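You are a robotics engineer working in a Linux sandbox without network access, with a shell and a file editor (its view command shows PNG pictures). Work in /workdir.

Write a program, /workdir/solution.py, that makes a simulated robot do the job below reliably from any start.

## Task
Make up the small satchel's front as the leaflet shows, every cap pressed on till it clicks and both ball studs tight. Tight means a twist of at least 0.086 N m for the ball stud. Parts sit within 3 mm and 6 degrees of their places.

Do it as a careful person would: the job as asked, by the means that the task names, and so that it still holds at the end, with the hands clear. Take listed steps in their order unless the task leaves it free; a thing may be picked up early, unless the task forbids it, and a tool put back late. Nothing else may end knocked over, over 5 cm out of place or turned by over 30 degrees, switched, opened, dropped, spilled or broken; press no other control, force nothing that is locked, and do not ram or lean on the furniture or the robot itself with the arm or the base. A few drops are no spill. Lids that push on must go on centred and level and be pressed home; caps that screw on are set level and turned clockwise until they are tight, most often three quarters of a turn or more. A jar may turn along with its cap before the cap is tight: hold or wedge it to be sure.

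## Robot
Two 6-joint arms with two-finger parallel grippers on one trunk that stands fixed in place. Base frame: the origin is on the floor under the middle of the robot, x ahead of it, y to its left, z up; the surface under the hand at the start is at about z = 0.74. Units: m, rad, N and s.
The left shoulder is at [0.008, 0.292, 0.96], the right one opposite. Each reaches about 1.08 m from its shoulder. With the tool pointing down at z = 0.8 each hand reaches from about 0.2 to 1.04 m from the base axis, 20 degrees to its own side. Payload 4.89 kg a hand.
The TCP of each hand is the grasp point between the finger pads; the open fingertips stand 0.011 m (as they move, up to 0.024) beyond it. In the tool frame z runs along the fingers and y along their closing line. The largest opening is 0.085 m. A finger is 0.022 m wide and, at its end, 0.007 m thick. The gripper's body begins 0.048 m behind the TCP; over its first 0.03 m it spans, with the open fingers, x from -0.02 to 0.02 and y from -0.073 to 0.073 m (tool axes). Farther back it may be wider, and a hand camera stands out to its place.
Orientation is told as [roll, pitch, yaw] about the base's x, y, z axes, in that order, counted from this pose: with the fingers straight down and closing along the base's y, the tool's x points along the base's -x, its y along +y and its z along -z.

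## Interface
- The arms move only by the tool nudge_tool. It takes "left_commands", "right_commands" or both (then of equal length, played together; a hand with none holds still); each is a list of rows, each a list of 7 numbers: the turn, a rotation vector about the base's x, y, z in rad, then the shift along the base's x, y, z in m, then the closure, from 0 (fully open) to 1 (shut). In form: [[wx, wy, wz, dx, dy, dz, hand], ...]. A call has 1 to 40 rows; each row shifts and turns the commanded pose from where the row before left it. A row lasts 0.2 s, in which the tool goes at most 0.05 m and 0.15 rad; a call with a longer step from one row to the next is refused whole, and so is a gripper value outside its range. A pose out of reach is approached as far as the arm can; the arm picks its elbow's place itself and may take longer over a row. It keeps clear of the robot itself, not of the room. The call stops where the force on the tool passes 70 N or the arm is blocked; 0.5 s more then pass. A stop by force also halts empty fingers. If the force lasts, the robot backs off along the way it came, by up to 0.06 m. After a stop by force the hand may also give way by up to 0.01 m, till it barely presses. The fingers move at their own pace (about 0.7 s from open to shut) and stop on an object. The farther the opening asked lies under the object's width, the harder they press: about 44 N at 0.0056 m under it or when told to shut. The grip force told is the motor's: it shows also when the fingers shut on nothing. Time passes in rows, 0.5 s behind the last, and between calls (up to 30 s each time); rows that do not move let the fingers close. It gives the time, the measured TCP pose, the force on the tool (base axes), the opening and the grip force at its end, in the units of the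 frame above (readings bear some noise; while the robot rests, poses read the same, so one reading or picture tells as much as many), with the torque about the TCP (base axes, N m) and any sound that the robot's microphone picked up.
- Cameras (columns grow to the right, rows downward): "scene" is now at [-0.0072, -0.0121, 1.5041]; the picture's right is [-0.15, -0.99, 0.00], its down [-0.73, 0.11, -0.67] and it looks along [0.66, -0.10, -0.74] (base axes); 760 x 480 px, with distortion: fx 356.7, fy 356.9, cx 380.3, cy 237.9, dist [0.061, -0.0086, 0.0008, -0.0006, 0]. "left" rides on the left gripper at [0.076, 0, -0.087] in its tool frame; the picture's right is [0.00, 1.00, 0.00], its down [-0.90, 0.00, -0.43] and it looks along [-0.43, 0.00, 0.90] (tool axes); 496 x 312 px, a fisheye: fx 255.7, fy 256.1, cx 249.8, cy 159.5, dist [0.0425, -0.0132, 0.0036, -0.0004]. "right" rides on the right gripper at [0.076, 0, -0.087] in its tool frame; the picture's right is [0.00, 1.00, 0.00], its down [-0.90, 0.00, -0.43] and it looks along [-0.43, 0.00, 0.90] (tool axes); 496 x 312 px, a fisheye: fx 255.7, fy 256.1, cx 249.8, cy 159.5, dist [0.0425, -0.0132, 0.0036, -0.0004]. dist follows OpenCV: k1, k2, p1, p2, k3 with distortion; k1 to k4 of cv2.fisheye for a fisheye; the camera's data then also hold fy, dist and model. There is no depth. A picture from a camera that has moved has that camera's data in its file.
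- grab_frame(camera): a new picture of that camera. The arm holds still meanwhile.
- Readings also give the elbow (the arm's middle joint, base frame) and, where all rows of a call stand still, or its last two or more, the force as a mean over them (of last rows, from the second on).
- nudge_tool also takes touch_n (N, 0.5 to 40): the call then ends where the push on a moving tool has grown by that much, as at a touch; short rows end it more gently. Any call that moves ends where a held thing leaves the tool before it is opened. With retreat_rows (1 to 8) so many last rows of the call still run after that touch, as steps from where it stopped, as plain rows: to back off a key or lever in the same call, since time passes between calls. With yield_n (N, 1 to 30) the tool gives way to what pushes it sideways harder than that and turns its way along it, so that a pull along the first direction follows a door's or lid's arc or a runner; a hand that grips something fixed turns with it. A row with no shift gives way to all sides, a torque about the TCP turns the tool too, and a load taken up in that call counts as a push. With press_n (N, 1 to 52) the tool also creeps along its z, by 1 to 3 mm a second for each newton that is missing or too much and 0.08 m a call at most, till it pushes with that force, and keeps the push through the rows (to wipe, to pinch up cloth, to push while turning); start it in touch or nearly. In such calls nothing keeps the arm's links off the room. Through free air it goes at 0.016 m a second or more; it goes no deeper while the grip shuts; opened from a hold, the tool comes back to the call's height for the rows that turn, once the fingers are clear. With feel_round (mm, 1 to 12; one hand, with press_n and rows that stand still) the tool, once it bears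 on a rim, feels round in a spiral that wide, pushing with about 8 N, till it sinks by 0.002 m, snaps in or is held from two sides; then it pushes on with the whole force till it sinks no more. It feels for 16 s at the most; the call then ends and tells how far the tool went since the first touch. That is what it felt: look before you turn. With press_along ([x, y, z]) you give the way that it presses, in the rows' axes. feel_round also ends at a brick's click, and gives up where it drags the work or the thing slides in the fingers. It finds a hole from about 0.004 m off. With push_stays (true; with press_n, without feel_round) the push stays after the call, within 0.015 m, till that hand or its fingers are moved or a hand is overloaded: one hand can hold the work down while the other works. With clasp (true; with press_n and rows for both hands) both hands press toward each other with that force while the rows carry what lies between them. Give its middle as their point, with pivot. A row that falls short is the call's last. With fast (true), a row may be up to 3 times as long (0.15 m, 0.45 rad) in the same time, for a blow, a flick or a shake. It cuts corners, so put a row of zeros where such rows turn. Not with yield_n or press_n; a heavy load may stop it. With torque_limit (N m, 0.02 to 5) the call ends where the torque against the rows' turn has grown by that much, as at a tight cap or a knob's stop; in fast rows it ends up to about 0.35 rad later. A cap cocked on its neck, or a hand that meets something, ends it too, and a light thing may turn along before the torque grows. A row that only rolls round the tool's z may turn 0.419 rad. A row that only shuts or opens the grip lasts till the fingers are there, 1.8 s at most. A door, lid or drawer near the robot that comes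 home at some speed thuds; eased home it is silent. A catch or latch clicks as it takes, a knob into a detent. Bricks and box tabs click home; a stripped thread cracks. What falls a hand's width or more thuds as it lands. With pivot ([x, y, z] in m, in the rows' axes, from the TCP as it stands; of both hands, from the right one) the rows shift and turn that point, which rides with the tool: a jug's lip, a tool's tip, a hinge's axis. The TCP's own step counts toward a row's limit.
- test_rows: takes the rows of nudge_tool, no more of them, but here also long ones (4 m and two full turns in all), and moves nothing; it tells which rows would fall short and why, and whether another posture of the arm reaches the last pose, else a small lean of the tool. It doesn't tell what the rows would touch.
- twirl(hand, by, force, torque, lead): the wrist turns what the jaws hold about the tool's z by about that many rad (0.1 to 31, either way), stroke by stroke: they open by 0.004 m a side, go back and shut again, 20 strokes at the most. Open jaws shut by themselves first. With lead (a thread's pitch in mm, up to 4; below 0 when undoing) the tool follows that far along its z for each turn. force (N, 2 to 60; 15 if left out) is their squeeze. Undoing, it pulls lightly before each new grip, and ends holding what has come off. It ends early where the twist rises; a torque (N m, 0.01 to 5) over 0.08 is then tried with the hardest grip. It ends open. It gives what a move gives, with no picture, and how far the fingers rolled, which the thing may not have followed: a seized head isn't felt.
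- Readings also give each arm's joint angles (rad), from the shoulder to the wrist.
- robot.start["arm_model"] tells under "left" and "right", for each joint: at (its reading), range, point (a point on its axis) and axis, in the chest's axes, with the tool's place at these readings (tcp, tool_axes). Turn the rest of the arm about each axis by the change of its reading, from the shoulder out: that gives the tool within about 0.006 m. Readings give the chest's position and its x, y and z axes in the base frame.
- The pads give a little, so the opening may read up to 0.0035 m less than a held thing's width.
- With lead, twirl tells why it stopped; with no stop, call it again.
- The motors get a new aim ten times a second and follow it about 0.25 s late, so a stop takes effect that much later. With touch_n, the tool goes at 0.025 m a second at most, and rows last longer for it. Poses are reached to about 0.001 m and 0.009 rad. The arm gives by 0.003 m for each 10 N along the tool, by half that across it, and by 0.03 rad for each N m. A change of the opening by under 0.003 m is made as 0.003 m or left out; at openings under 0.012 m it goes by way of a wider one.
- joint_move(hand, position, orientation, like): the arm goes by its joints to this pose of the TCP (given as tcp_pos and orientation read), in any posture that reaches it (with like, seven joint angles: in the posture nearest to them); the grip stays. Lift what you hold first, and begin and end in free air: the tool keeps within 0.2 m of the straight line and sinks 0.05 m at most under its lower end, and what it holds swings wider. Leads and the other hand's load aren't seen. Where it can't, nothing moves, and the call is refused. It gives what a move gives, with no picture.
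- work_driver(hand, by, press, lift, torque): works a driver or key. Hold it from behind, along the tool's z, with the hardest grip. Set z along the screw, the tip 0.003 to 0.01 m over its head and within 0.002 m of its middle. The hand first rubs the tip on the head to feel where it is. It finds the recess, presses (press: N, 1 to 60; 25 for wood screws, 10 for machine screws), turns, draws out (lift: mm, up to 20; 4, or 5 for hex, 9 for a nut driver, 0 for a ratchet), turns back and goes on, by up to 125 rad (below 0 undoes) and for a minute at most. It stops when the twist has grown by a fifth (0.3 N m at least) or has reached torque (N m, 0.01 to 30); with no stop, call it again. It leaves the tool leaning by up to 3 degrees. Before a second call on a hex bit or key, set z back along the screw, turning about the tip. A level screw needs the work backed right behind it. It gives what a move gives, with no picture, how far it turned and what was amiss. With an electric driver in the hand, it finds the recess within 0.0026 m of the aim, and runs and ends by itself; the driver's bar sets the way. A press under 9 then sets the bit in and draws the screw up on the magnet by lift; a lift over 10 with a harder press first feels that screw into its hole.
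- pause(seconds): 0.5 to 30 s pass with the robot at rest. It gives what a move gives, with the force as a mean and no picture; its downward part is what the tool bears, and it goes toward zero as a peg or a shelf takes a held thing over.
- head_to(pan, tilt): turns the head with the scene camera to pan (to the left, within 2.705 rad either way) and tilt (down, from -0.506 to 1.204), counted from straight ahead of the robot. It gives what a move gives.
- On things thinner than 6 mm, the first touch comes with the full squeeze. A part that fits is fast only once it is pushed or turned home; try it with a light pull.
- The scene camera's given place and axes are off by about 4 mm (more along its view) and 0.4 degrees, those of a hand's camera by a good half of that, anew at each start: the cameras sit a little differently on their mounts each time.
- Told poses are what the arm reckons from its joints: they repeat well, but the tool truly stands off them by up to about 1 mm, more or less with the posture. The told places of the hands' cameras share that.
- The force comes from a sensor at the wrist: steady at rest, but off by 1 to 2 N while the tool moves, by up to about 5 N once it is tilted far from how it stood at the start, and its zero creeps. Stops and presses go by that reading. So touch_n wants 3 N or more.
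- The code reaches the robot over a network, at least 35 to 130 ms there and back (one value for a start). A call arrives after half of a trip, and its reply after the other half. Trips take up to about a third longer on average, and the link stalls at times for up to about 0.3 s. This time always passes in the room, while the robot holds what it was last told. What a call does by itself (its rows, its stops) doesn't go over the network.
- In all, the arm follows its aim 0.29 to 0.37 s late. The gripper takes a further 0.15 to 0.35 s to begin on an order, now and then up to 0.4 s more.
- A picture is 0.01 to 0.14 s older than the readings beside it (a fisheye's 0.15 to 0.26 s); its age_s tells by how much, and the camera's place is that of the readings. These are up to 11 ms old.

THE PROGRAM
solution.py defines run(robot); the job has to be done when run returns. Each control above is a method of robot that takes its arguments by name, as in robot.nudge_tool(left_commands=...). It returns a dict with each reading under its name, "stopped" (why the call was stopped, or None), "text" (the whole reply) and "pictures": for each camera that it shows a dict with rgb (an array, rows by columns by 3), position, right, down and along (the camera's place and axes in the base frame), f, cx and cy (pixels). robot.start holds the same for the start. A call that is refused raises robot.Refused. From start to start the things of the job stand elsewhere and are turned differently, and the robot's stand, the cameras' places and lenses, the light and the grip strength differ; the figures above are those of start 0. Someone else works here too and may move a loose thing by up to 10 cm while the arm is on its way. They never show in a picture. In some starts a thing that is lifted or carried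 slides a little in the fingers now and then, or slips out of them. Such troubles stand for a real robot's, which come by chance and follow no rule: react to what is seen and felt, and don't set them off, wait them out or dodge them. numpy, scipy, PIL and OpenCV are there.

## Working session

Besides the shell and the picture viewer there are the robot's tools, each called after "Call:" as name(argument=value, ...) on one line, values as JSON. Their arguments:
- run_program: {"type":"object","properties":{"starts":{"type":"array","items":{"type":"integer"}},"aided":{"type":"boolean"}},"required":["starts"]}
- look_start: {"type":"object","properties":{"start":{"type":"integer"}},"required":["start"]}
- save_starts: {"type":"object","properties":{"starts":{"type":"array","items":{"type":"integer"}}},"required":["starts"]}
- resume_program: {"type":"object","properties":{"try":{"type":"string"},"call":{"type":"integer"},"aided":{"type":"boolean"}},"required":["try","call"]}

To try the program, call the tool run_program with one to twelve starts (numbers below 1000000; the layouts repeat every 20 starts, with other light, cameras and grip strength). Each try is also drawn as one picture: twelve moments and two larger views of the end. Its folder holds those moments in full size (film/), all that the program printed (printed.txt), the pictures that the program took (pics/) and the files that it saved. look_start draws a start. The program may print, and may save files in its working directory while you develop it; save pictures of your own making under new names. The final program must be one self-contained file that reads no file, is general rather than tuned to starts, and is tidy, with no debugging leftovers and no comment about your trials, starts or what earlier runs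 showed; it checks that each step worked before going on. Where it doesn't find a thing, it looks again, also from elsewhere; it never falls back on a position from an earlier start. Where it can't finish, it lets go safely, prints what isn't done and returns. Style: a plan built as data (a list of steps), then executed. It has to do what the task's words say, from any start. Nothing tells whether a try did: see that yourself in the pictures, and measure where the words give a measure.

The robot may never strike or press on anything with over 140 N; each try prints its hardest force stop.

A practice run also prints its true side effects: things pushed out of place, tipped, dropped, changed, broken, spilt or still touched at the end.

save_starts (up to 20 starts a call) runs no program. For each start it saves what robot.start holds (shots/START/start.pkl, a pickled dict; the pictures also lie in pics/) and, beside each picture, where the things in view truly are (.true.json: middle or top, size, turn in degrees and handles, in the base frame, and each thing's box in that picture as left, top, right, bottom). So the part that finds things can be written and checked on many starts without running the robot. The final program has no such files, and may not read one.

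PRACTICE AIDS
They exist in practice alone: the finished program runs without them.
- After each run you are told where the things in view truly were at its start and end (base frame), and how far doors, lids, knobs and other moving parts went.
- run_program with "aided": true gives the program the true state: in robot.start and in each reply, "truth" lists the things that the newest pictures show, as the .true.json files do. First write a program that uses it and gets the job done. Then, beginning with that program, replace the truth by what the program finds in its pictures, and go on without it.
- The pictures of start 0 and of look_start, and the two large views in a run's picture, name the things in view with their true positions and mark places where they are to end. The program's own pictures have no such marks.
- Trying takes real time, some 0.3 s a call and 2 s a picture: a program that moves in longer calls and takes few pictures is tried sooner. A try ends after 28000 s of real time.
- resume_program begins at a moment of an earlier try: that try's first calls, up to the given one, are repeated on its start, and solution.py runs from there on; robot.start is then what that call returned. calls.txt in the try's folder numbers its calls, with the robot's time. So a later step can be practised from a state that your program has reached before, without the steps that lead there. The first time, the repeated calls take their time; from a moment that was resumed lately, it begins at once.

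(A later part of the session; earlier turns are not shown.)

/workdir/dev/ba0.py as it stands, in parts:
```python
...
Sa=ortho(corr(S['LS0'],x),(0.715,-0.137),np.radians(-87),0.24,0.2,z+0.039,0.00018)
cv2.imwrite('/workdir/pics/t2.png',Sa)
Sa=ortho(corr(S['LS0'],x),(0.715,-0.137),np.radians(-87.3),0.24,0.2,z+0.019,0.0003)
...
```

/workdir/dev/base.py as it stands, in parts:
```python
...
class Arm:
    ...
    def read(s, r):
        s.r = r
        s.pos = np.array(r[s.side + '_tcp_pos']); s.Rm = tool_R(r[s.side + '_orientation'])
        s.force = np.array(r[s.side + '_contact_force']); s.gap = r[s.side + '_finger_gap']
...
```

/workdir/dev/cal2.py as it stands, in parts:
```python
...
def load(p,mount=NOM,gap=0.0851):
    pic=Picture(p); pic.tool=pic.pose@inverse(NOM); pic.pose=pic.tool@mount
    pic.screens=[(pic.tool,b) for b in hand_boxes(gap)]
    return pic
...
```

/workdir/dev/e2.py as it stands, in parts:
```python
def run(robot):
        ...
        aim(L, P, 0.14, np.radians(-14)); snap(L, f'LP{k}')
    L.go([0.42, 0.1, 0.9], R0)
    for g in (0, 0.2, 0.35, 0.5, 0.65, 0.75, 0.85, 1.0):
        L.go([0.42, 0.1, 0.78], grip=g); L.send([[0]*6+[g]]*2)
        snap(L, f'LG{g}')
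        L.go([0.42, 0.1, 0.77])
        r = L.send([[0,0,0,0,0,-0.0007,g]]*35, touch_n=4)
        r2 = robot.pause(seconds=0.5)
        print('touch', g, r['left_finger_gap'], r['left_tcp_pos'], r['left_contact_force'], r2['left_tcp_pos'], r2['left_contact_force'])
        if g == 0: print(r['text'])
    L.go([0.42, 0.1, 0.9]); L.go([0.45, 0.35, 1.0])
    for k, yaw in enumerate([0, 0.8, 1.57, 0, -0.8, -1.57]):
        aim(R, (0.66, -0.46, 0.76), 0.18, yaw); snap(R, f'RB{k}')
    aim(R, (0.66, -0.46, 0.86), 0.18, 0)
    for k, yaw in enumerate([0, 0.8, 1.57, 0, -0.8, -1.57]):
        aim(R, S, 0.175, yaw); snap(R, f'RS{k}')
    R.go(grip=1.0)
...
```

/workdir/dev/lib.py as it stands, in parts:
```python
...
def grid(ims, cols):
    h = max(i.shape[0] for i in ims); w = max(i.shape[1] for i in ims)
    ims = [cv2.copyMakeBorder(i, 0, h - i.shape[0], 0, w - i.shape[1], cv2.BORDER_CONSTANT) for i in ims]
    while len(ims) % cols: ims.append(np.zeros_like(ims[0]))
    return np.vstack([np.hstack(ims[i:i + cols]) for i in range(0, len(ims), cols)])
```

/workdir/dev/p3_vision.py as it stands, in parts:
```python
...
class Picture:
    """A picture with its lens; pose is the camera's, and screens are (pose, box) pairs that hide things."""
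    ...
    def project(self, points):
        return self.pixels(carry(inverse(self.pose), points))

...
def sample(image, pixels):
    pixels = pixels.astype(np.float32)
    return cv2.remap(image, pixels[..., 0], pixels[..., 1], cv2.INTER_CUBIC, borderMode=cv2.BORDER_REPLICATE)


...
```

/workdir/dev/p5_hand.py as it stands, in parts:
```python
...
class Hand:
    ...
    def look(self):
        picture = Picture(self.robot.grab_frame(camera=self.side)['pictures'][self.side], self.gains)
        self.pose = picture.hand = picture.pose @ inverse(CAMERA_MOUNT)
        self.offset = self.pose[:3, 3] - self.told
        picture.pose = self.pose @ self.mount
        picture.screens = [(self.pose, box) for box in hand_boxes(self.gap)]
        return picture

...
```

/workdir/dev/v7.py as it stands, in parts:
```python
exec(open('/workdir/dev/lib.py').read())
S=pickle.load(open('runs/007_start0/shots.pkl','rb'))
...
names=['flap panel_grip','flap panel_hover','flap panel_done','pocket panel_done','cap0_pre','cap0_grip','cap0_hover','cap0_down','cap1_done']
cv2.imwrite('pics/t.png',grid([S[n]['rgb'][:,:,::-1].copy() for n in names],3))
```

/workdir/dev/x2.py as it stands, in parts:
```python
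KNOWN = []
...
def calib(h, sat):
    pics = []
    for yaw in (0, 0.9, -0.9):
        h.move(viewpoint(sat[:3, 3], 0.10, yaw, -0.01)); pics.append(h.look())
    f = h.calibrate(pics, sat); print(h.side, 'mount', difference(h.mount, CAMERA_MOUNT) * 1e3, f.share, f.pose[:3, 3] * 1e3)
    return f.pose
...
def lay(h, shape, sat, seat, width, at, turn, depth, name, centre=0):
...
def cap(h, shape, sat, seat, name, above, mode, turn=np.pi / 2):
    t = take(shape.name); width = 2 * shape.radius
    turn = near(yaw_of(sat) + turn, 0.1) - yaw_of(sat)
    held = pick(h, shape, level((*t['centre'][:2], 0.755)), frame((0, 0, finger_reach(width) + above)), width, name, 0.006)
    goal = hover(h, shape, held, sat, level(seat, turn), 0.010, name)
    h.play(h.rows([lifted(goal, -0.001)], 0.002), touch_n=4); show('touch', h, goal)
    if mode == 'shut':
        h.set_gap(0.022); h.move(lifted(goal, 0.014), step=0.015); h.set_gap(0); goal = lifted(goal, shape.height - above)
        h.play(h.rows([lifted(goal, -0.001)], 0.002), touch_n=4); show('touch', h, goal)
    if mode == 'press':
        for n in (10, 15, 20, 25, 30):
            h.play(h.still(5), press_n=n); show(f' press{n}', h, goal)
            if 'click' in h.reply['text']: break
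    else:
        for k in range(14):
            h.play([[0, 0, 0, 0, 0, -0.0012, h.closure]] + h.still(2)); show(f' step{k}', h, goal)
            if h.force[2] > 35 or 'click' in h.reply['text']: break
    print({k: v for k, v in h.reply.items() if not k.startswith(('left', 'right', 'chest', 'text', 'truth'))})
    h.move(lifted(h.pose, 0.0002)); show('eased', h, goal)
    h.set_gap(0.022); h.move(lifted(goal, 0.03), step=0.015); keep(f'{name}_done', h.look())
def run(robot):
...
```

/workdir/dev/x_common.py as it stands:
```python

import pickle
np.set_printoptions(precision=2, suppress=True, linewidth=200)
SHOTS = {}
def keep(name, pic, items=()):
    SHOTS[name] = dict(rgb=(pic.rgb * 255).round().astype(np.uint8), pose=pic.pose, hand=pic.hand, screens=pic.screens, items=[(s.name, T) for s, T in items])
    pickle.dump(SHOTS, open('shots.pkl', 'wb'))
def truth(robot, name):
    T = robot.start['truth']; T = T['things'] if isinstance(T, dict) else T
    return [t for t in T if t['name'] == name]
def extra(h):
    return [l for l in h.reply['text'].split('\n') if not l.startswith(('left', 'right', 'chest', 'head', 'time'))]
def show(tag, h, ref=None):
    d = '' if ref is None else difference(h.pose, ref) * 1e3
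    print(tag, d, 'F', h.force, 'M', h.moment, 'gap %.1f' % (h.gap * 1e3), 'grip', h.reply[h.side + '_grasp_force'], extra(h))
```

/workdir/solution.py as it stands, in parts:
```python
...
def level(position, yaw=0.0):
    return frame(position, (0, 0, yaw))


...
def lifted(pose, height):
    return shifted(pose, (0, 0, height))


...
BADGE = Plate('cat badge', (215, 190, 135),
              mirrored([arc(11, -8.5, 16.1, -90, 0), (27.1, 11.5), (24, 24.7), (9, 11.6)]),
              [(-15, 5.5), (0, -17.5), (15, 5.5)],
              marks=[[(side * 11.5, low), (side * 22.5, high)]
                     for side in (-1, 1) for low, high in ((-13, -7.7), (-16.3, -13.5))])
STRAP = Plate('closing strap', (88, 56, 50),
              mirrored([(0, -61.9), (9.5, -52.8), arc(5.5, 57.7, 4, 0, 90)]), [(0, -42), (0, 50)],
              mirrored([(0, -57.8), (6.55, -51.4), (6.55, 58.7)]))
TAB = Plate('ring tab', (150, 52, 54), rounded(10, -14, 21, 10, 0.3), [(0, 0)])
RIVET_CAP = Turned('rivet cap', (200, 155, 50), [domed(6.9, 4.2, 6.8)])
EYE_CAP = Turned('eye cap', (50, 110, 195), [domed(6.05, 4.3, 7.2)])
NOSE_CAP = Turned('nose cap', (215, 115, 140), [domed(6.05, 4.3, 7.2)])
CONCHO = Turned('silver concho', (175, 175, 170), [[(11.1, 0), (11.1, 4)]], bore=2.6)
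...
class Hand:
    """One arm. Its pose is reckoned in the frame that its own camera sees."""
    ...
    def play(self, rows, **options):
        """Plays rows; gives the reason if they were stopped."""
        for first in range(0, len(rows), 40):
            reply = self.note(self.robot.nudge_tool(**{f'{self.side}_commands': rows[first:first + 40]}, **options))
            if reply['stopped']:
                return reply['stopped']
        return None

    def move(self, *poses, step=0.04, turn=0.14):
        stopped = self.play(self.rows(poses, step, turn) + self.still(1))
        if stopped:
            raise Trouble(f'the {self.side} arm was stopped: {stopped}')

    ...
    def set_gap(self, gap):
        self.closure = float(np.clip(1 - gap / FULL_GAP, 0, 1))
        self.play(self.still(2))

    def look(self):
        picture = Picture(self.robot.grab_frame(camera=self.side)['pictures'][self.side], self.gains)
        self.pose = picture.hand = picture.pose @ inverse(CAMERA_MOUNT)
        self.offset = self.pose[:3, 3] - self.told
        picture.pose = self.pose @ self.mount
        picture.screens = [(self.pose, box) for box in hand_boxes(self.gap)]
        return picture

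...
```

View /workdir/runs/008_start3/film.png

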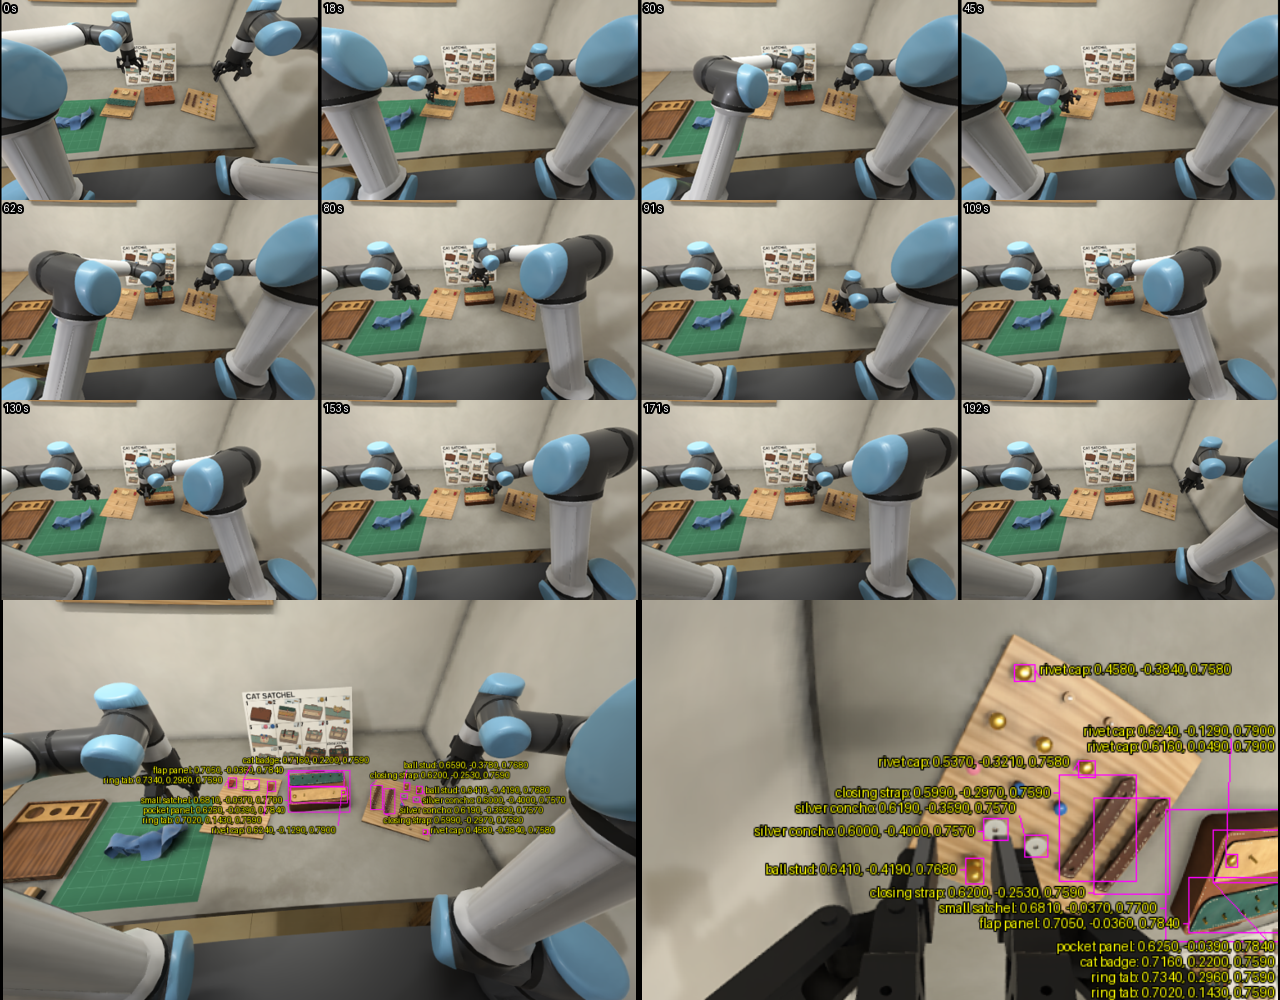

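```bash
cd /workdir; cat > dev/v8.py <<'E'
exec(open('/workdir/dev/lib.py').read())
ims=[]
for s in range(20):
    d=pickle.load(open(f'shots/{s}/start.pkl','rb'))
    im=d['pictures']['scene']['rgb'][:,:,::-1].copy()
    im=cv2.resize(im,None,fx=0.5,fy=0.5,interpolation=cv2.INTER_AREA)
    cv2.putText(im,str(s),(5,20),0,0.7,(0,0,255),2)
    ims.append(im)
    print(s,d['right_tcp_pos'],d['right_elbow'],d['left_tcp_pos'],d['left_elbow'],d['head pan, tilt'], d['chest position'])
cv2.imwrite('pics/t.png',grid(ims,4))
d=pickle.load(open(f'shots/3/start.pkl','rb'))
import pprint; pprint.pprint(d['arm_model'],width=200)
print(d['right_joint angles'])
E
python3 dev/v8.py
```

```text
0 [0.3427, -0.4441, 0.9943] [-0.1329, -0.287, 1.3139] [0.648, 0.0367, 0.9988] [0.2491, 0.3363, 1.3312] [-0.152, 0.836] [-0.0001, -0.0, 0.9599]
1 [0.4446, -0.3415, 1.0768] [-0.058, -0.3951, 1.368] [0.5496, 0.111, 1.0097] [0.144, 0.3839, 1.3751] [-0.12, 0.846] [-0.0, -0.0001, 0.9599]
2 [0.555, -0.4457, 1.0879] [0.0521, -0.4101, 1.3851] [0.6211, 0.0974, 1.0414] [0.1989, 0.3679, 1.358] [-0.04, 0.84] [0.0, -0.0, 0.96]
3 [0.4449, -0.3416, 1.092] [-0.059, -0.3951, 1.3671] [0.6437, 0.1248, 1.0097] [0.2141, 0.371, 1.3529] [-0.058, 0.859] [-0.0001, 0.0, 0.9601]
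4 [0.415, -0.4907, 1.0899] [-0.0659, -0.3301, 1.3559] [0.5572, -0.0592, 1.0532] [0.2141, 0.312, 1.3411] [-0.183, 0.845] [0.0, -0.0001, 0.9597]
5 [0.4841, -0.3558, 1.0316] [-0.008, -0.4009, 1.3791] [0.5548, 0.0795, 1.0295] [0.1559, 0.3739, 1.3709] [-0.211, 0.675] [-0.0002, -0.0001, 0.9598]
6 [0.3841, -0.4803, 1.0865] [-0.0929, -0.3059, 1.3401] [0.4682, -0.0749, 1.0854] [0.163, 0.3289, 1.3619] [-0.202, 0.859] [-0.0001, -0.0, 0.96]
7 [0.4185, -0.373, 1.0137] [-0.0771, -0.3781, 1.3599] [0.602, 0.0765, 1.0146] [0.197, 0.362, 1.3581] [0.01, 0.84] [-0.0001, 0.0001, 0.96]
8 [0.4847, -0.4018, 1.0473] [-0.0141, -0.392, 1.3779] [0.5525, 0.0932, 1.0195] [0.1509, 0.3779, 1.3732] [-0.084, 0.894] [-0.0001, -0.0001, 0.96]
9 [0.418, -0.3743, 1.0907] [-0.0901, -0.3741, 1.3549] [0.6459, 0.0376, 0.9932] [0.2491, 0.3361, 1.331] [-0.007, 0.834] [0.0001, -0.0, 0.9601]
10 [0.4589, -0.3218, 1.0217] [-0.026, -0.4051, 1.3759] [0.5581, 0.0523, 1.0829] [0.163, 0.3673, 1.369] [-0.044, 0.84] [0.0001, 0.0001, 0.96]
11 [0.5269, -0.3881, 1.0319] [0.0338, -0.4072, 1.3841] [0.5525, 0.0933, 0.9986] [0.157, 0.376, 1.372] [-0.056, 0.787] [0.0001, 0.0002, 0.9598]
12 [0.4923, -0.4107, 0.994] [0.012, -0.3981, 1.3819] [0.5435, 0.1379, 1.0465] [0.118, 0.3959, 1.38] [-0.059, 0.782] [-0.0001, 0.0, 0.9599]
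13 [0.5288, -0.3924, 1.0888] [0.024, -0.404, 1.383] [0.6433, 0.0652, 1.0164] [0.233, 0.35, 1.3421] [-0.129, 0.77] [-0.0, -0.0002, 0.9598]
14 [0.4301, -0.4598, 0.9981] [-0.047, -0.3571, 1.366] [0.5544, -0.082, 1.0182] [0.226, 0.2979, 1.332] [-0.22, 0.864] [0.0002, -0.0001, 0.9599]
15 [0.5335, -0.3521, 1.0004] [0.0549, -0.4119, 1.385] [0.5836, 0.12, 1.0763] [0.154, 0.3839, 1.373] [0.002, 0.813] [-0.0001, -0.0001, 0.9602]
16 [0.4872, -0.4544, 1.0562] [-0.0079, -0.384, 1.3781] [0.5595, 0.0302, 1.0639] [0.175, 0.3568, 1.364] [-0.124, 0.791] [0.0, 0.0001, 0.9601]
17 [0.4284, -0.3615, 1.0921] [-0.0791, -0.3831, 1.3599] [0.5578, 0.0504, 1.0169] [0.1739, 0.361, 1.3649] [-0.052, 0.782] [-0.0001, -0.0001, 0.96]
18 [0.5293, -0.5082, 1.0877] [0.0361, -0.3999, 1.3839] [0.5596, -0.0308, 1.0232] [0.208, 0.3238, 1.347] [-0.258, 0.878] [0.0, -0.0, 0.9599]
19 [0.5319, -0.3423, 1.0249] [0.046, -0.4108, 1.385] [0.5548, 0.0779, 1.0818] [0.1479, 0.3771, 1.374] [-0.012, 0.78] [-0.0, 0.0, 0.9599]
{'left': {'at': [0.26145, 0.38973, 0.0, 1.44321, 1.83312, 1.57027, 0.26162],
          'axis': [[0.0, 0.0, -1.0], [0.2586, 0.966, 0.0], [0.0, 0.0, 0.0], [0.2586, 0.966, 0.0], [-0.2586, -0.966, 0.0], [0.966, -0.2586, 0.0003], [-0.0002, 0.0005, 1.0]],
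          'point': [[0.06, 0.42, 0.0], [0.0243, 0.2867, 0.0], [0.0243, 0.2867, 0.0], [0.2142, 0.3715, 0.3931], [0.5799, 0.2736, 0.2915], [0.5471, 0.1509, 0.2915], [0.6437, 0.125, 0.1916]],
          'range': [[-2.96706, 2.96706], [-1.65806, 1.95477], [0.0, 0.0], [0.03491, 2.86234], [-1.15192, 4.76475], [-2.96706, 2.96706], [-3.05433, 3.05433]],
          'slides': [False, False, False, False, False, False, False],
          'tcp': [0.6437, 0.1249, 0.0495],
          'tool_axes': [[-1.0, -0.0001, -0.0002], [-0.0001, 1.0, -0.0005], [0.0002, -0.0005, -1.0]]},
 'right': {'at': [-0.14661, -0.29007, 0.0, 1.94569, 1.65667, 1.57062, -0.14521],
           'axis': [[0.0, 0.0, 1.0], [0.1461, 0.9893, 0.0], [0.0, 0.0, 0.0], [0.1461, 0.9893, 0.0], [-0.1461, -0.9893, 0.0], [-0.9893, 0.1461, -0.0009], [0.0009, 0.0, -1.0]],
           'point': [[0.06, -0.42, 0.0], [0.0802, -0.2835, 0.0], [0.0802, -0.2835, 0.0], [-0.0592, -0.3953, 0.4072], [0.3272, -0.4524, 0.374], [0.3457, -0.3268, 0.374], [0.4447, -0.3414, 0.2741]],
           'range': [[-2.96706, 2.96706], [-1.65806, 1.95477], [0.0, 0.0], [0.03491, 2.86234], [-1.15192, 4.76475], [-2.96706, 2.96706], [-3.05433, 3.05433]],
           'slides': [False, False, False, False, False, False, False],
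           'tcp': [0.4449, -0.3414, 0.132],
           'tool_axes': [[-1.0, 0.0014, -0.0009], [0.0014, 1.0, 0.0], [0.0009, 0.0, -1.0]]}}
[-0.147, -0.29, 0.0, 1.946, 1.656, 1.571, -0.145]
```

View /workdir/pics/t.png

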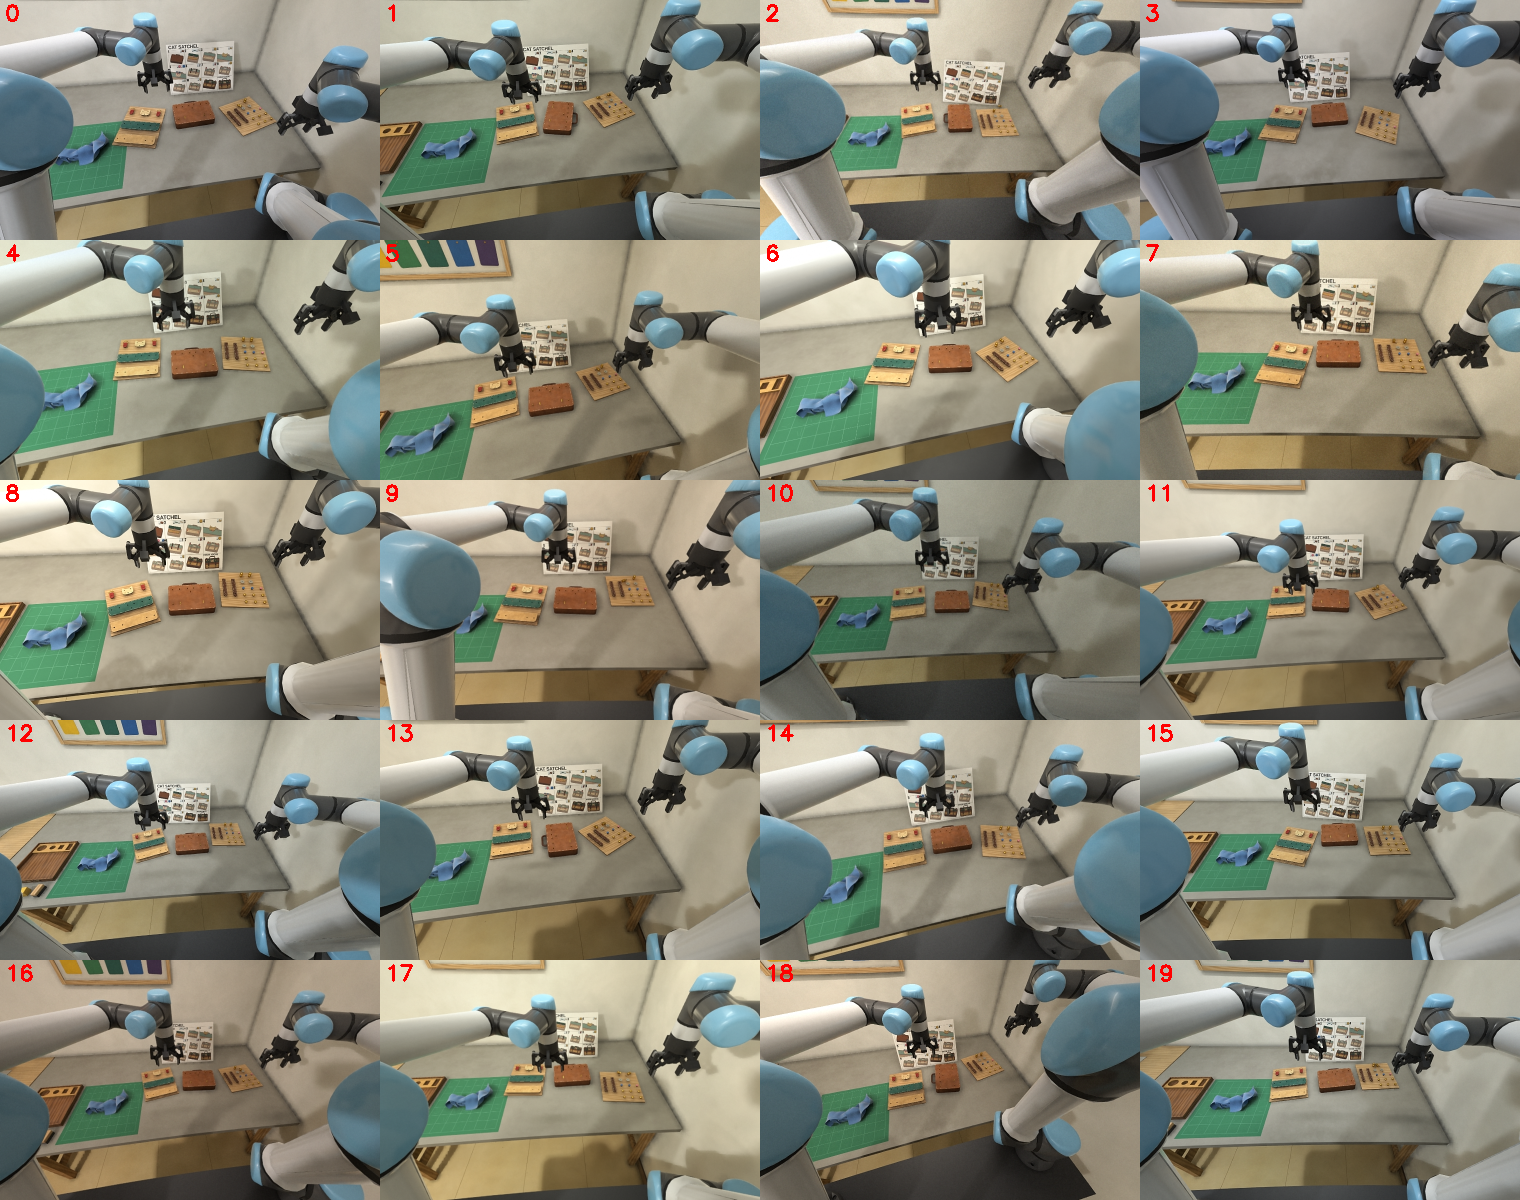

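```bash
cd /workdir; cat > dev/v9.py <<'E'
exec(open('/workdir/dev/lib.py').read())
def topdown(p,x0,x1,y0,y1,res,z=0.74):
    xs=np.arange(x1,x0,-res); ys=np.arange(y1,y0,-res)
    P=np.stack([*np.meshgrid(xs,ys,indexing='ij'),np.full((len(xs),len(ys)),z)],-1)
    return sample(p.rgb,p.project(P))
ims=[]
for s in range(20):
    d=pickle.load(open(f'shots/{s}/start.pkl','rb'))
    p=Picture(d['pictures']['scene'])
    im=topdown(p,0.2,1.2,-0.95,0.0,0.0025)
    im=np.ascontiguousarray((np.clip(im*0.6/np.median(im),0,1)[:,:,::-1]*255).astype(np.uint8))
    for y in np.arange(-0.9,0,0.1):
        u=int((0-y)/0.0025); cv2.line(im,(u,0),(u,8),(0,0,255),1);cv2.line(im,(u,390),(u,400),(0,0,255),1); cv2.putText(im,'%.1f'%-y,(u-10,20),0,0.35,(0,0,255),1)
    for x in np.arange(0.3,1.2,0.1):
        v=int((1.2-x)/0.0025); cv2.line(im,(370,v),(380,v),(0,0,255),1); cv2.putText(im,'%.1f'%x,(345,v+3),0,0.35,(0,0,255),1)
    cv2.putText(im,str(s),(5,50),0,0.7,(0,0,255),2)
    ims.append(im)
cv2.imwrite('pics/t.png',grid(ims[:12],4))
cv2.imwrite('pics/t2.png',grid(ims[12:],4))
E
python3 dev/v9.py
```

```text
(no output)
```

View /workdir/pics/t.png

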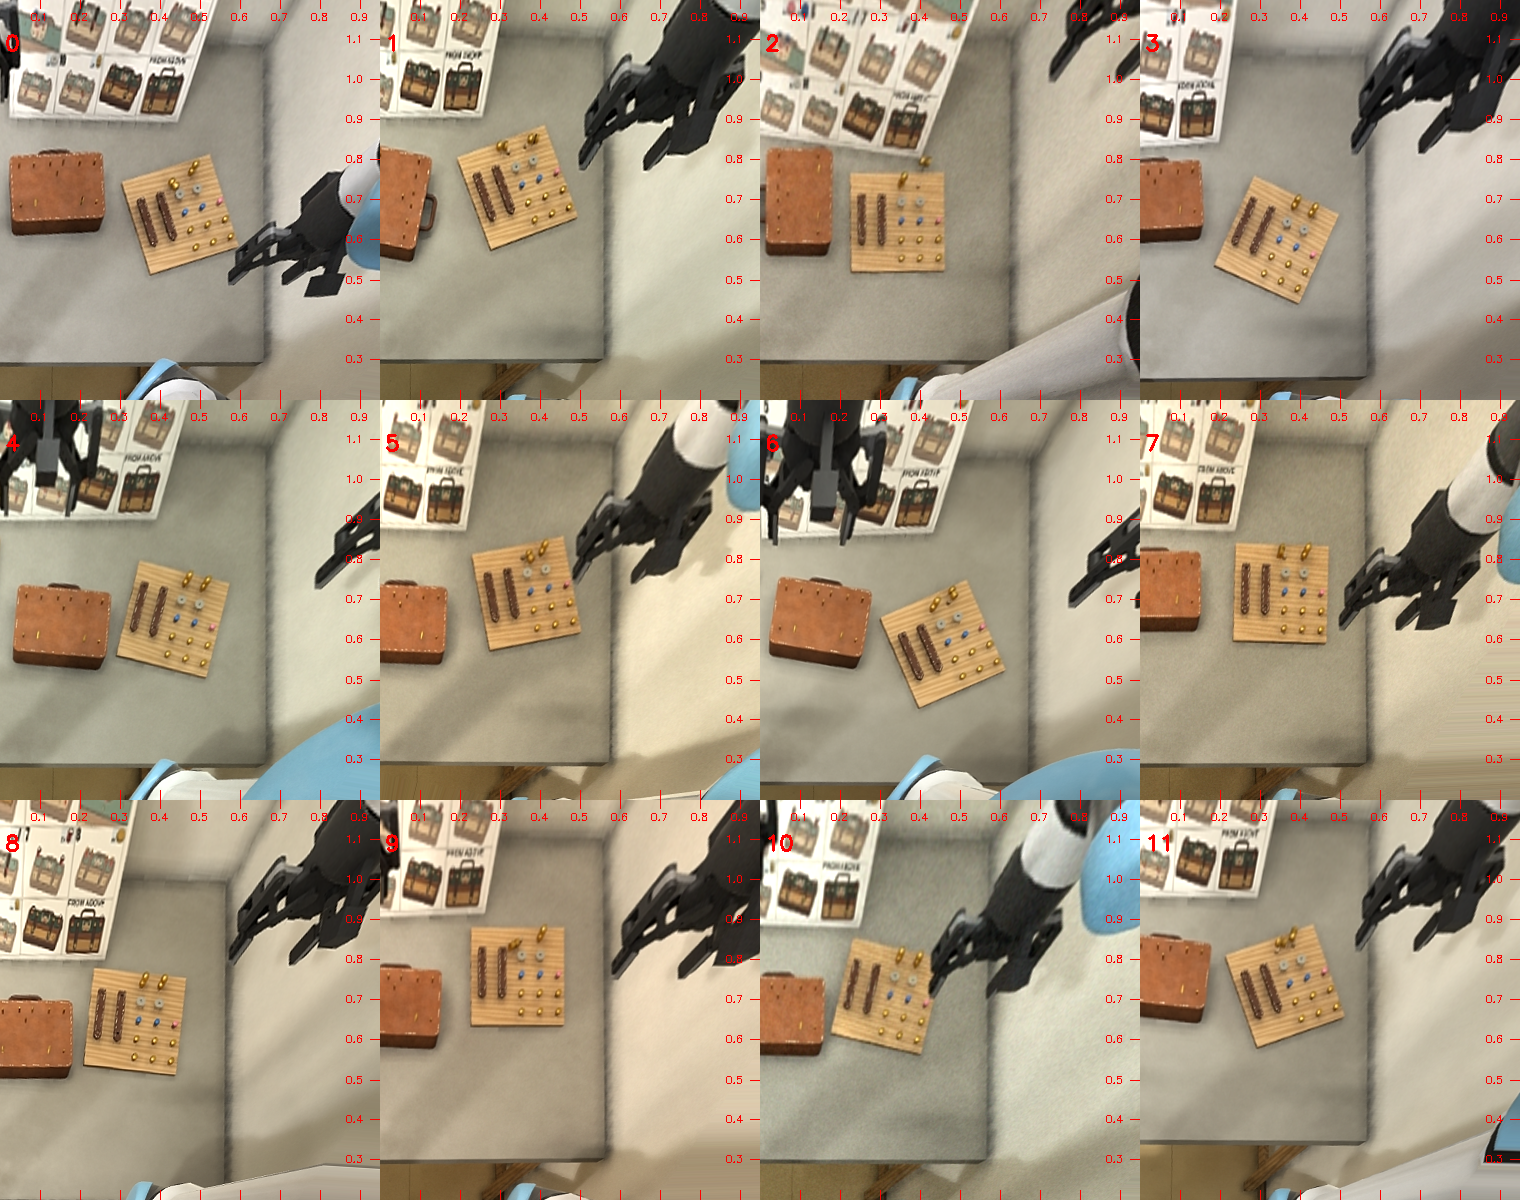

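```bash
cd /workdir; tail -4 runs/008_start3/calls.txt; cat > dev/x3.py <<'E'

def run(robot):
    print(robot.start['text'])
    R = Hand(robot, 'right')
    R.move(level((0.5, -0.33, 0.95)))
    for pan, tilt in ((-0.8, 0.5), (-0.9, 0.9), (-1.4, 0.8)):
        robot.head_to(pan=pan, tilt=tilt); robot.grab_frame(camera='scene')
    R.move(level((0.7, -0.38, 0.95), np.pi/2)); R.look()
    R.move(level((0.7, -0.38, 0.95), 0)); 
    robot.head_to(pan=-0.6, tilt=0.5); robot.grab_frame(camera='scene')
E
cat dev/p[0-9]_*.py dev/x_common.py dev/x3.py > solution.py
```

```text
137 187.4 s nudge_tool
138 188.6 s nudge_tool
139 188.7 s grab_frame
140 191.6 s nudge_tool
```

Call:
resume_program(try="008_start3", call=140, aided=true)

```text
start 3: the program ran to its end; ended at 206 s after 12 calls; force stops 0; side effects: none; picture: runs/009_start3/film.png
truly, at the start (base frame, m): small satchel middle [0.681, -0.038, 0.77], turned -88.0 degrees; pocket panel middle [0.528, 0.26, 0.759], turned -102.0 degrees; flap panel middle [0.616, 0.241, 0.759], turned -102.0 degrees; cat badge middle [0.716, 0.22, 0.759], turned -102.0 degrees; closing strap middle [0.62, -0.253, 0.759], turned -115.0 degrees; ring tab middle [0.734, 0.296, 0.759], turned -102.0 degrees; silver concho middle [0.619, -0.359, 0.757], turned -115.0 degrees; closing strap middle [0.599, -0.297, 0.759], turned -115.0 degrees; ring tab middle [0.702, 0.143, 0.759], turned -102.0 degrees; silver concho middle [0.6, -0.4, 0.757], turned -115.0 degrees; ball stud middle [0.659, -0.378, 0.768], turned -115.0 degrees; ball stud middle [0.641, -0.419, 0.768], turned -115.0 degrees; rivet cap middle [0.496, -0.303, 0.758], turned -115.0 degrees; rivet cap middle [0.477, -0.343, 0.758], turned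 -115.0 degrees; rivet cap middle [0.458, -0.384, 0.758], turned -115.0 degrees; rivet cap middle [0.537, -0.321, 0.758], turned -115.0 degrees
truly, at the end (base frame, m): small satchel middle [0.681, -0.037, 0.77], turned -88.0 degrees; pocket panel middle [0.625, -0.039, 0.784], turned -87.0 degrees; flap panel middle [0.705, -0.036, 0.784], turned -88.0 degrees; cat badge middle [0.716, 0.22, 0.759], turned -102.0 degrees; closing strap middle [0.62, -0.253, 0.759], turned -115.0 degrees; ring tab middle [0.734, 0.296, 0.759], turned -102.0 degrees; silver concho middle [0.619, -0.359, 0.757], turned -115.0 degrees; closing strap middle [0.599, -0.297, 0.759], turned -115.0 degrees; ring tab middle [0.702, 0.143, 0.759], turned -102.0 degrees; silver concho middle [0.6, -0.4, 0.757], turned -115.0 degrees; ball stud middle [0.659, -0.378, 0.768], turned -115.0 degrees; ball stud middle [0.641, -0.419, 0.768], turned -115.0 degrees; rivet cap middle [0.616, 0.049, 0.79], turned -111.0 degrees; rivet cap middle [0.624, -0.129, 0.79], turned -111.0 degrees; rivet cap middle [0.458, -0.384, 0.758], turned -115.0 degrees; rivet cap middle [0.537, -0.321, 0.758], turned -115.0 degrees
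time: 191.6
left_tcp_pos: [0.5003, 0.3493, 0.95]
left_orientation: [0.0, -0.002, -0.002]
left_contact_force: [-0.2, 0.1, -0.4]
left_moment: [-0.01, -0.01, 0.01]
left_finger_gap: 0.06
left_grasp_force: 0.0
left_joint angles: [-0.145, -0.04, 0.0, 2.122, 2.086, 1.573, -0.147]
left_elbow: [0.0439, 0.4108, 1.3849]
right_tcp_pos: [0.5239, -0.4301, 0.9364]
right_orientation: [0.0, 0.0, 0.016]
right_contact_force: [-0.4, 0.8, 0.0]
right_moment: [-0.1, -0.05, 0.01]
right_finger_gap: 0.022
right_grasp_force: 0.0
right_joint angles: [-0.316, 0.026, 0.0, 2.1, 2.126, 1.571, -0.332]
right_elbow: [0.073, -0.417, 1.385]
right joints allow a turn about the tool's z of: [3.316, -2.618]
the right forearm leant on something, up to 45 N
chest position: [0.0001, 0.0005, 0.9601]
chest axes: [[1.0, 0.0, -0.0002], [0.0, 1.0, -0.0006], [0.0002, 0.0006, 1.0]]
head pan, tilt: [-0.058, 0.859]
stops so far: 1
stopped in row 12 (right hand): the arm was blocked (forearm on something outside); the commanded pose is now the measured one
```

```bash
cd /workdir
python3 - <<'E'
s=open('/workdir/dev/x2.py').read()
a=s.index("    if mode == 'press':"); b=s.index("    h.set_gap(0.022); h.move(lifted(goal, 0.03)")
s=s[:a]+'''    h.play([[0, 0, 0, 0, 0, -0.0012, h.closure]] * 12, touch_n=15); show(' push', h, goal)
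'''+s[b:]
s=s[:s.index('def run(robot)')]+'''def run(robot):
    L, R = Hand(robot, 'left'), Hand(robot, 'right')
    for n, c in (('rivet cap', (.458,-.384)), ('rivet cap', (.537,-.321)), ('rivet cap', (.518,-.362)), ('rivet cap', (.499,-.403)), ('eye cap', (.578,-.340)), ('eye cap', (.559,-.381)), ('nose cap', (.540,-.422)),
                 ('silver concho', (.619,-.359)), ('silver concho', (.600,-.400))):
        KNOWN.append(dict(name=n, centre=[*c, 0.758], yaw=0))
    for n, c, y in (('cat badge', (.716,.220), -102), ('ring tab', (.734,.296), -102), ('ring tab', (.702,.143), -102), ('closing strap', (.620,-.253), -115), ('closing strap', (.599,-.297), -115)):
        KNOWN.append(dict(name=n, centre=[*c, 0.758], yaw=y))
    sat0 = level((0.6635, -0.038, 0.7815), np.radians(-88))
    park = lambda h: h.move(lifted(h.pose, 0.05), level((0.5, 0.35 if h is L else -0.36, 0.95)))
    R.move(lifted(R.pose, 0.05)); R.set_gap(0.085); L.set_gap(0.085)
    satR = calib(R, sat0); park(R)
    satL = calib(L, sat0)
    pickle.dump((L.mount, R.mount, satL, satR), open('state.pkl', 'wb'))
    lay(L, BADGE, satL, (0, 0.0445, 0.008), 0.054, 0.001, np.pi / 2, 0.0045, 'badge')
    park(L)
    cap(R, NOSE_CAP, satR, (0, 0.027, 0.008), 'nose', 0.0012, 'press')
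    cap(R, EYE_CAP, satR, (-0.015, 0.050, 0.008), 'eye0', 0.0012, 'press', 0)
    cap(R, EYE_CAP, satR, (0.015, 0.050, 0.008), 'eye1', 0.0012, 'press')
    for x in (-0.0541, 0.0541):
        lay(R, STRAP, satR, (x, -0.002, 0.008), 0.019, 0.002, np.pi / 2, 0.006, f'strap{x}')
    park(R)
    for x in (-0.0892, 0.0892):
        lay(L, TAB, satL, (x, 0.0481, 0.008), 0.020, 0.006, np.pi / 2, 0.0045, f'tab{x}', 0.011)
    park(L)
    for x in (-0.0892, -0.0541, 0.0541, 0.0892):
        cap(R, RIVET_CAP, satR, (x, 0.0481, 0.008), f'cap{x}', 0.0012, 'press')
    for x in (-0.0541, 0.0541):
        lay(R, CONCHO, satR, (x, -0.0441, 0.008), 0.0222, 0, np.pi / 2, 0.001, f'concho{x}')
    park(R)
'''
open('/workdir/dev/x2b.py','w').write(s)
E
cat dev/p[0-9]_*.py dev/x_common.py dev/x2b.py > solution.py
```

```text
(no output)
```

Call:
resume_program(try="008_start3", call=138, aided=true)

```text
start 3: the program ran to its end; ended at 658 s after 338 calls; force stops 0; side effects: none; picture: runs/010_start3/film.png
truly, at the start (base frame, m): small satchel middle [0.681, -0.038, 0.77], turned -88.0 degrees; pocket panel middle [0.528, 0.26, 0.759], turned -102.0 degrees; flap panel middle [0.616, 0.241, 0.759], turned -102.0 degrees; cat badge middle [0.716, 0.22, 0.759], turned -102.0 degrees; closing strap middle [0.62, -0.253, 0.759], turned -115.0 degrees; ring tab middle [0.734, 0.296, 0.759], turned -102.0 degrees; silver concho middle [0.619, -0.359, 0.757], turned -115.0 degrees; closing strap middle [0.599, -0.297, 0.759], turned -115.0 degrees; ring tab middle [0.702, 0.143, 0.759], turned -102.0 degrees; silver concho middle [0.6, -0.4, 0.757], turned -115.0 degrees; ball stud middle [0.659, -0.378, 0.768], turned -115.0 degrees; ball stud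 middle [0.641, -0.419, 0.768], turned -115.0 degrees; rivet cap middle [0.496, -0.303, 0.758], turned -115.0 degrees; rivet cap middle [0.477, -0.343, 0.758], turned -115.0 degrees; rivet cap middle [0.458, -0.384, 0.758], turned -115.0 degrees; rivet cap middle [0.537, -0.321, 0.758], turned -115.0 degrees
truly, at the end (base frame, m): small satchel middle [0.681, -0.037, 0.77], turned -88.0 degrees; pocket panel middle [0.624, -0.039, 0.784], turned -87.0 degrees; flap panel middle [0.704, -0.035, 0.784], turned -88.0 degrees; cat badge middle [0.708, -0.035, 0.788], turned -88.0 degrees; closing strap middle [0.66, 0.017, 0.788], turned -88.0 degrees; ring tab middle [0.719, 0.054, 0.788], turned -88.0 degrees; silver concho middle [0.618, 0.014, 0.792], turned -110.0 degrees; closing strap middle [0.664, -0.092, 0.788], turned -86.0 degrees; ring tab middle [0.727, -0.123, 0.788], turned -88.0 degrees; silver concho middle [0.622, -0.094, 0.792], turned -111.0 degrees; ball stud middle [0.659, -0.378, 0.768], turned -115.0 degrees; ball stud middle [0.641, -0.419, 0.768], turned -115.0 degrees; rivet cap middle [0.616, 0.049, 0.79], turned -110.0 degrees; rivet cap middle [0.623, -0.129, 0.79], turned -111.0 degrees; rivet cap middle [0.708, 0.053, 0.794], turned -112.0 degrees; rivet cap middle [0.709, 0.018, 0.794], turned -111.0 degrees
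's line, as far along as the tool got"]
 push [-0.01  0.23 -0.56 -1.96 -1.07 -0.07] F [-0.1  0.   1.5] M [0.01 0.   0.01] gap 13.7 grip 25.3 ['heard: snap', "stopped in row 10 (right hand): the force on the tool changed by as much as was asked; the commanded pose now lies on the row's line, as far along as the tool got"]
concho-0.0541 seen [-1.76  0.47  1.78 -0.    0.   -0.  ] 0.6804969540404786
down [-0.12 -0.85  0.67 -4.   -0.16 -4.37] F [-0.4  0.2  0.9] M [-0.01 -0.05  0.02] gap 34.6 grip 0.1 []
shut [-0.02 -0.85  0.77 -4.   -0.16 -4.37] F [-0.2 -0.4  0.8] M [ 0.06 -0.02  0.  ] gap 20.5 grip 21.2 []
up  F [-0.2  0.   0.5] M [ 0.   -0.02 -0.02] gap 20.5 grip 21.0 []
  held [-0.11 -0.98 -0.08 -0.    0.   -0.  ] [0.18 0.08 0.27 0.   0.   0.  ] 0.719653298114553
  sat [-0.76 -0.03 -0.42  0.   -0.    0.7 ] [0.04 0.06 0.08 0.   0.   0.67] 0.685985234100969
aligned [ 0.21  0.1  18.31 -3.07  1.89 -0.69] F [-0.1 -0.4 -0.1] M [ 0.07 -0.01  0.  ] gap 20.5 grip 20.8 []
touch [ 0.31  0.3   1.01 -3.07  1.89 -0.69] F [-0.1 -0.6  0.4] M [0.08 0.04 0.  ] gap 20.5 grip 21.2 ["stopped in row 10 (right hand): the force on the tool changed by as much as was asked; the commanded pose now lies on the row's line, as far along as the tool got"]
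open [ 0.31  0.3   1.01 -3.07  1.89 -0.69] F [ 0.1 -0.2  0. ] M [0.02 0.03 0.  ] gap 28.9 grip 0.0 []
  placed [-0.27  0.13 -0.01  3.18 -0.96  1.43] 0.6813467375467249
concho0.0541 seen [-1.52  0.51  1.5   0.    0.    0.  ] 0.5818694715139565
down [-0.15 -0.03  0.64  2.    0.09  3.63] F [-0.7  0.8  1.5] M [-0.1  -0.09  0.01] gap 35.0 grip 0.0 []
shut [-0.25 -0.03 -0.26  2.    0.08 -4.37] F [0.1 0.  1.1] M [0.   0.02 0.02] gap 20.5 grip 20.9 []
up  F [ 0.5 -0.2 -0.3] M [ 0.03  0.08 -0.01] gap 20.5 grip 21.6 []
  held [-0.68 -0.01 -0.09 -0.    0.   -0.  ] [0.18 0.08 0.26 0.   0.   0.  ] 0.7514049924004974
  sat [-0.48 -0.19  0.3   0.   -0.    1.14] [0.04 0.06 0.08 0.   0.   0.6 ] 0.7028225933043837
aligned [-0.11  0.13 18.34 -6.07  1.78 -3.14] F [-0.5 -0.2 -0.5] M [ 0.03 -0.05  0.  ] gap 20.5 grip 21.7 []
touch [-0.31 -0.07  0.34  2.96  1.11 -3.14] F [-0.1 -0.3  1. ] M [ 0.06 -0.02  0.02] gap 20.5 grip 21.7 ["stopped in row 10 (right hand): the force on the tool changed by as much as was asked; the commanded pose now lies on the row's line, as far along as the tool got"]
open [-0.41  0.03  0.34  2.96  1.11 -3.14] F [-0.4  0.   1.1] M [ 0.02 -0.06  0.01] gap 28.9 grip 0.1 []
  placed [-0.04 -0.76  0.08  8.72 -1.51 -0.54] 0.6935594741339516
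```

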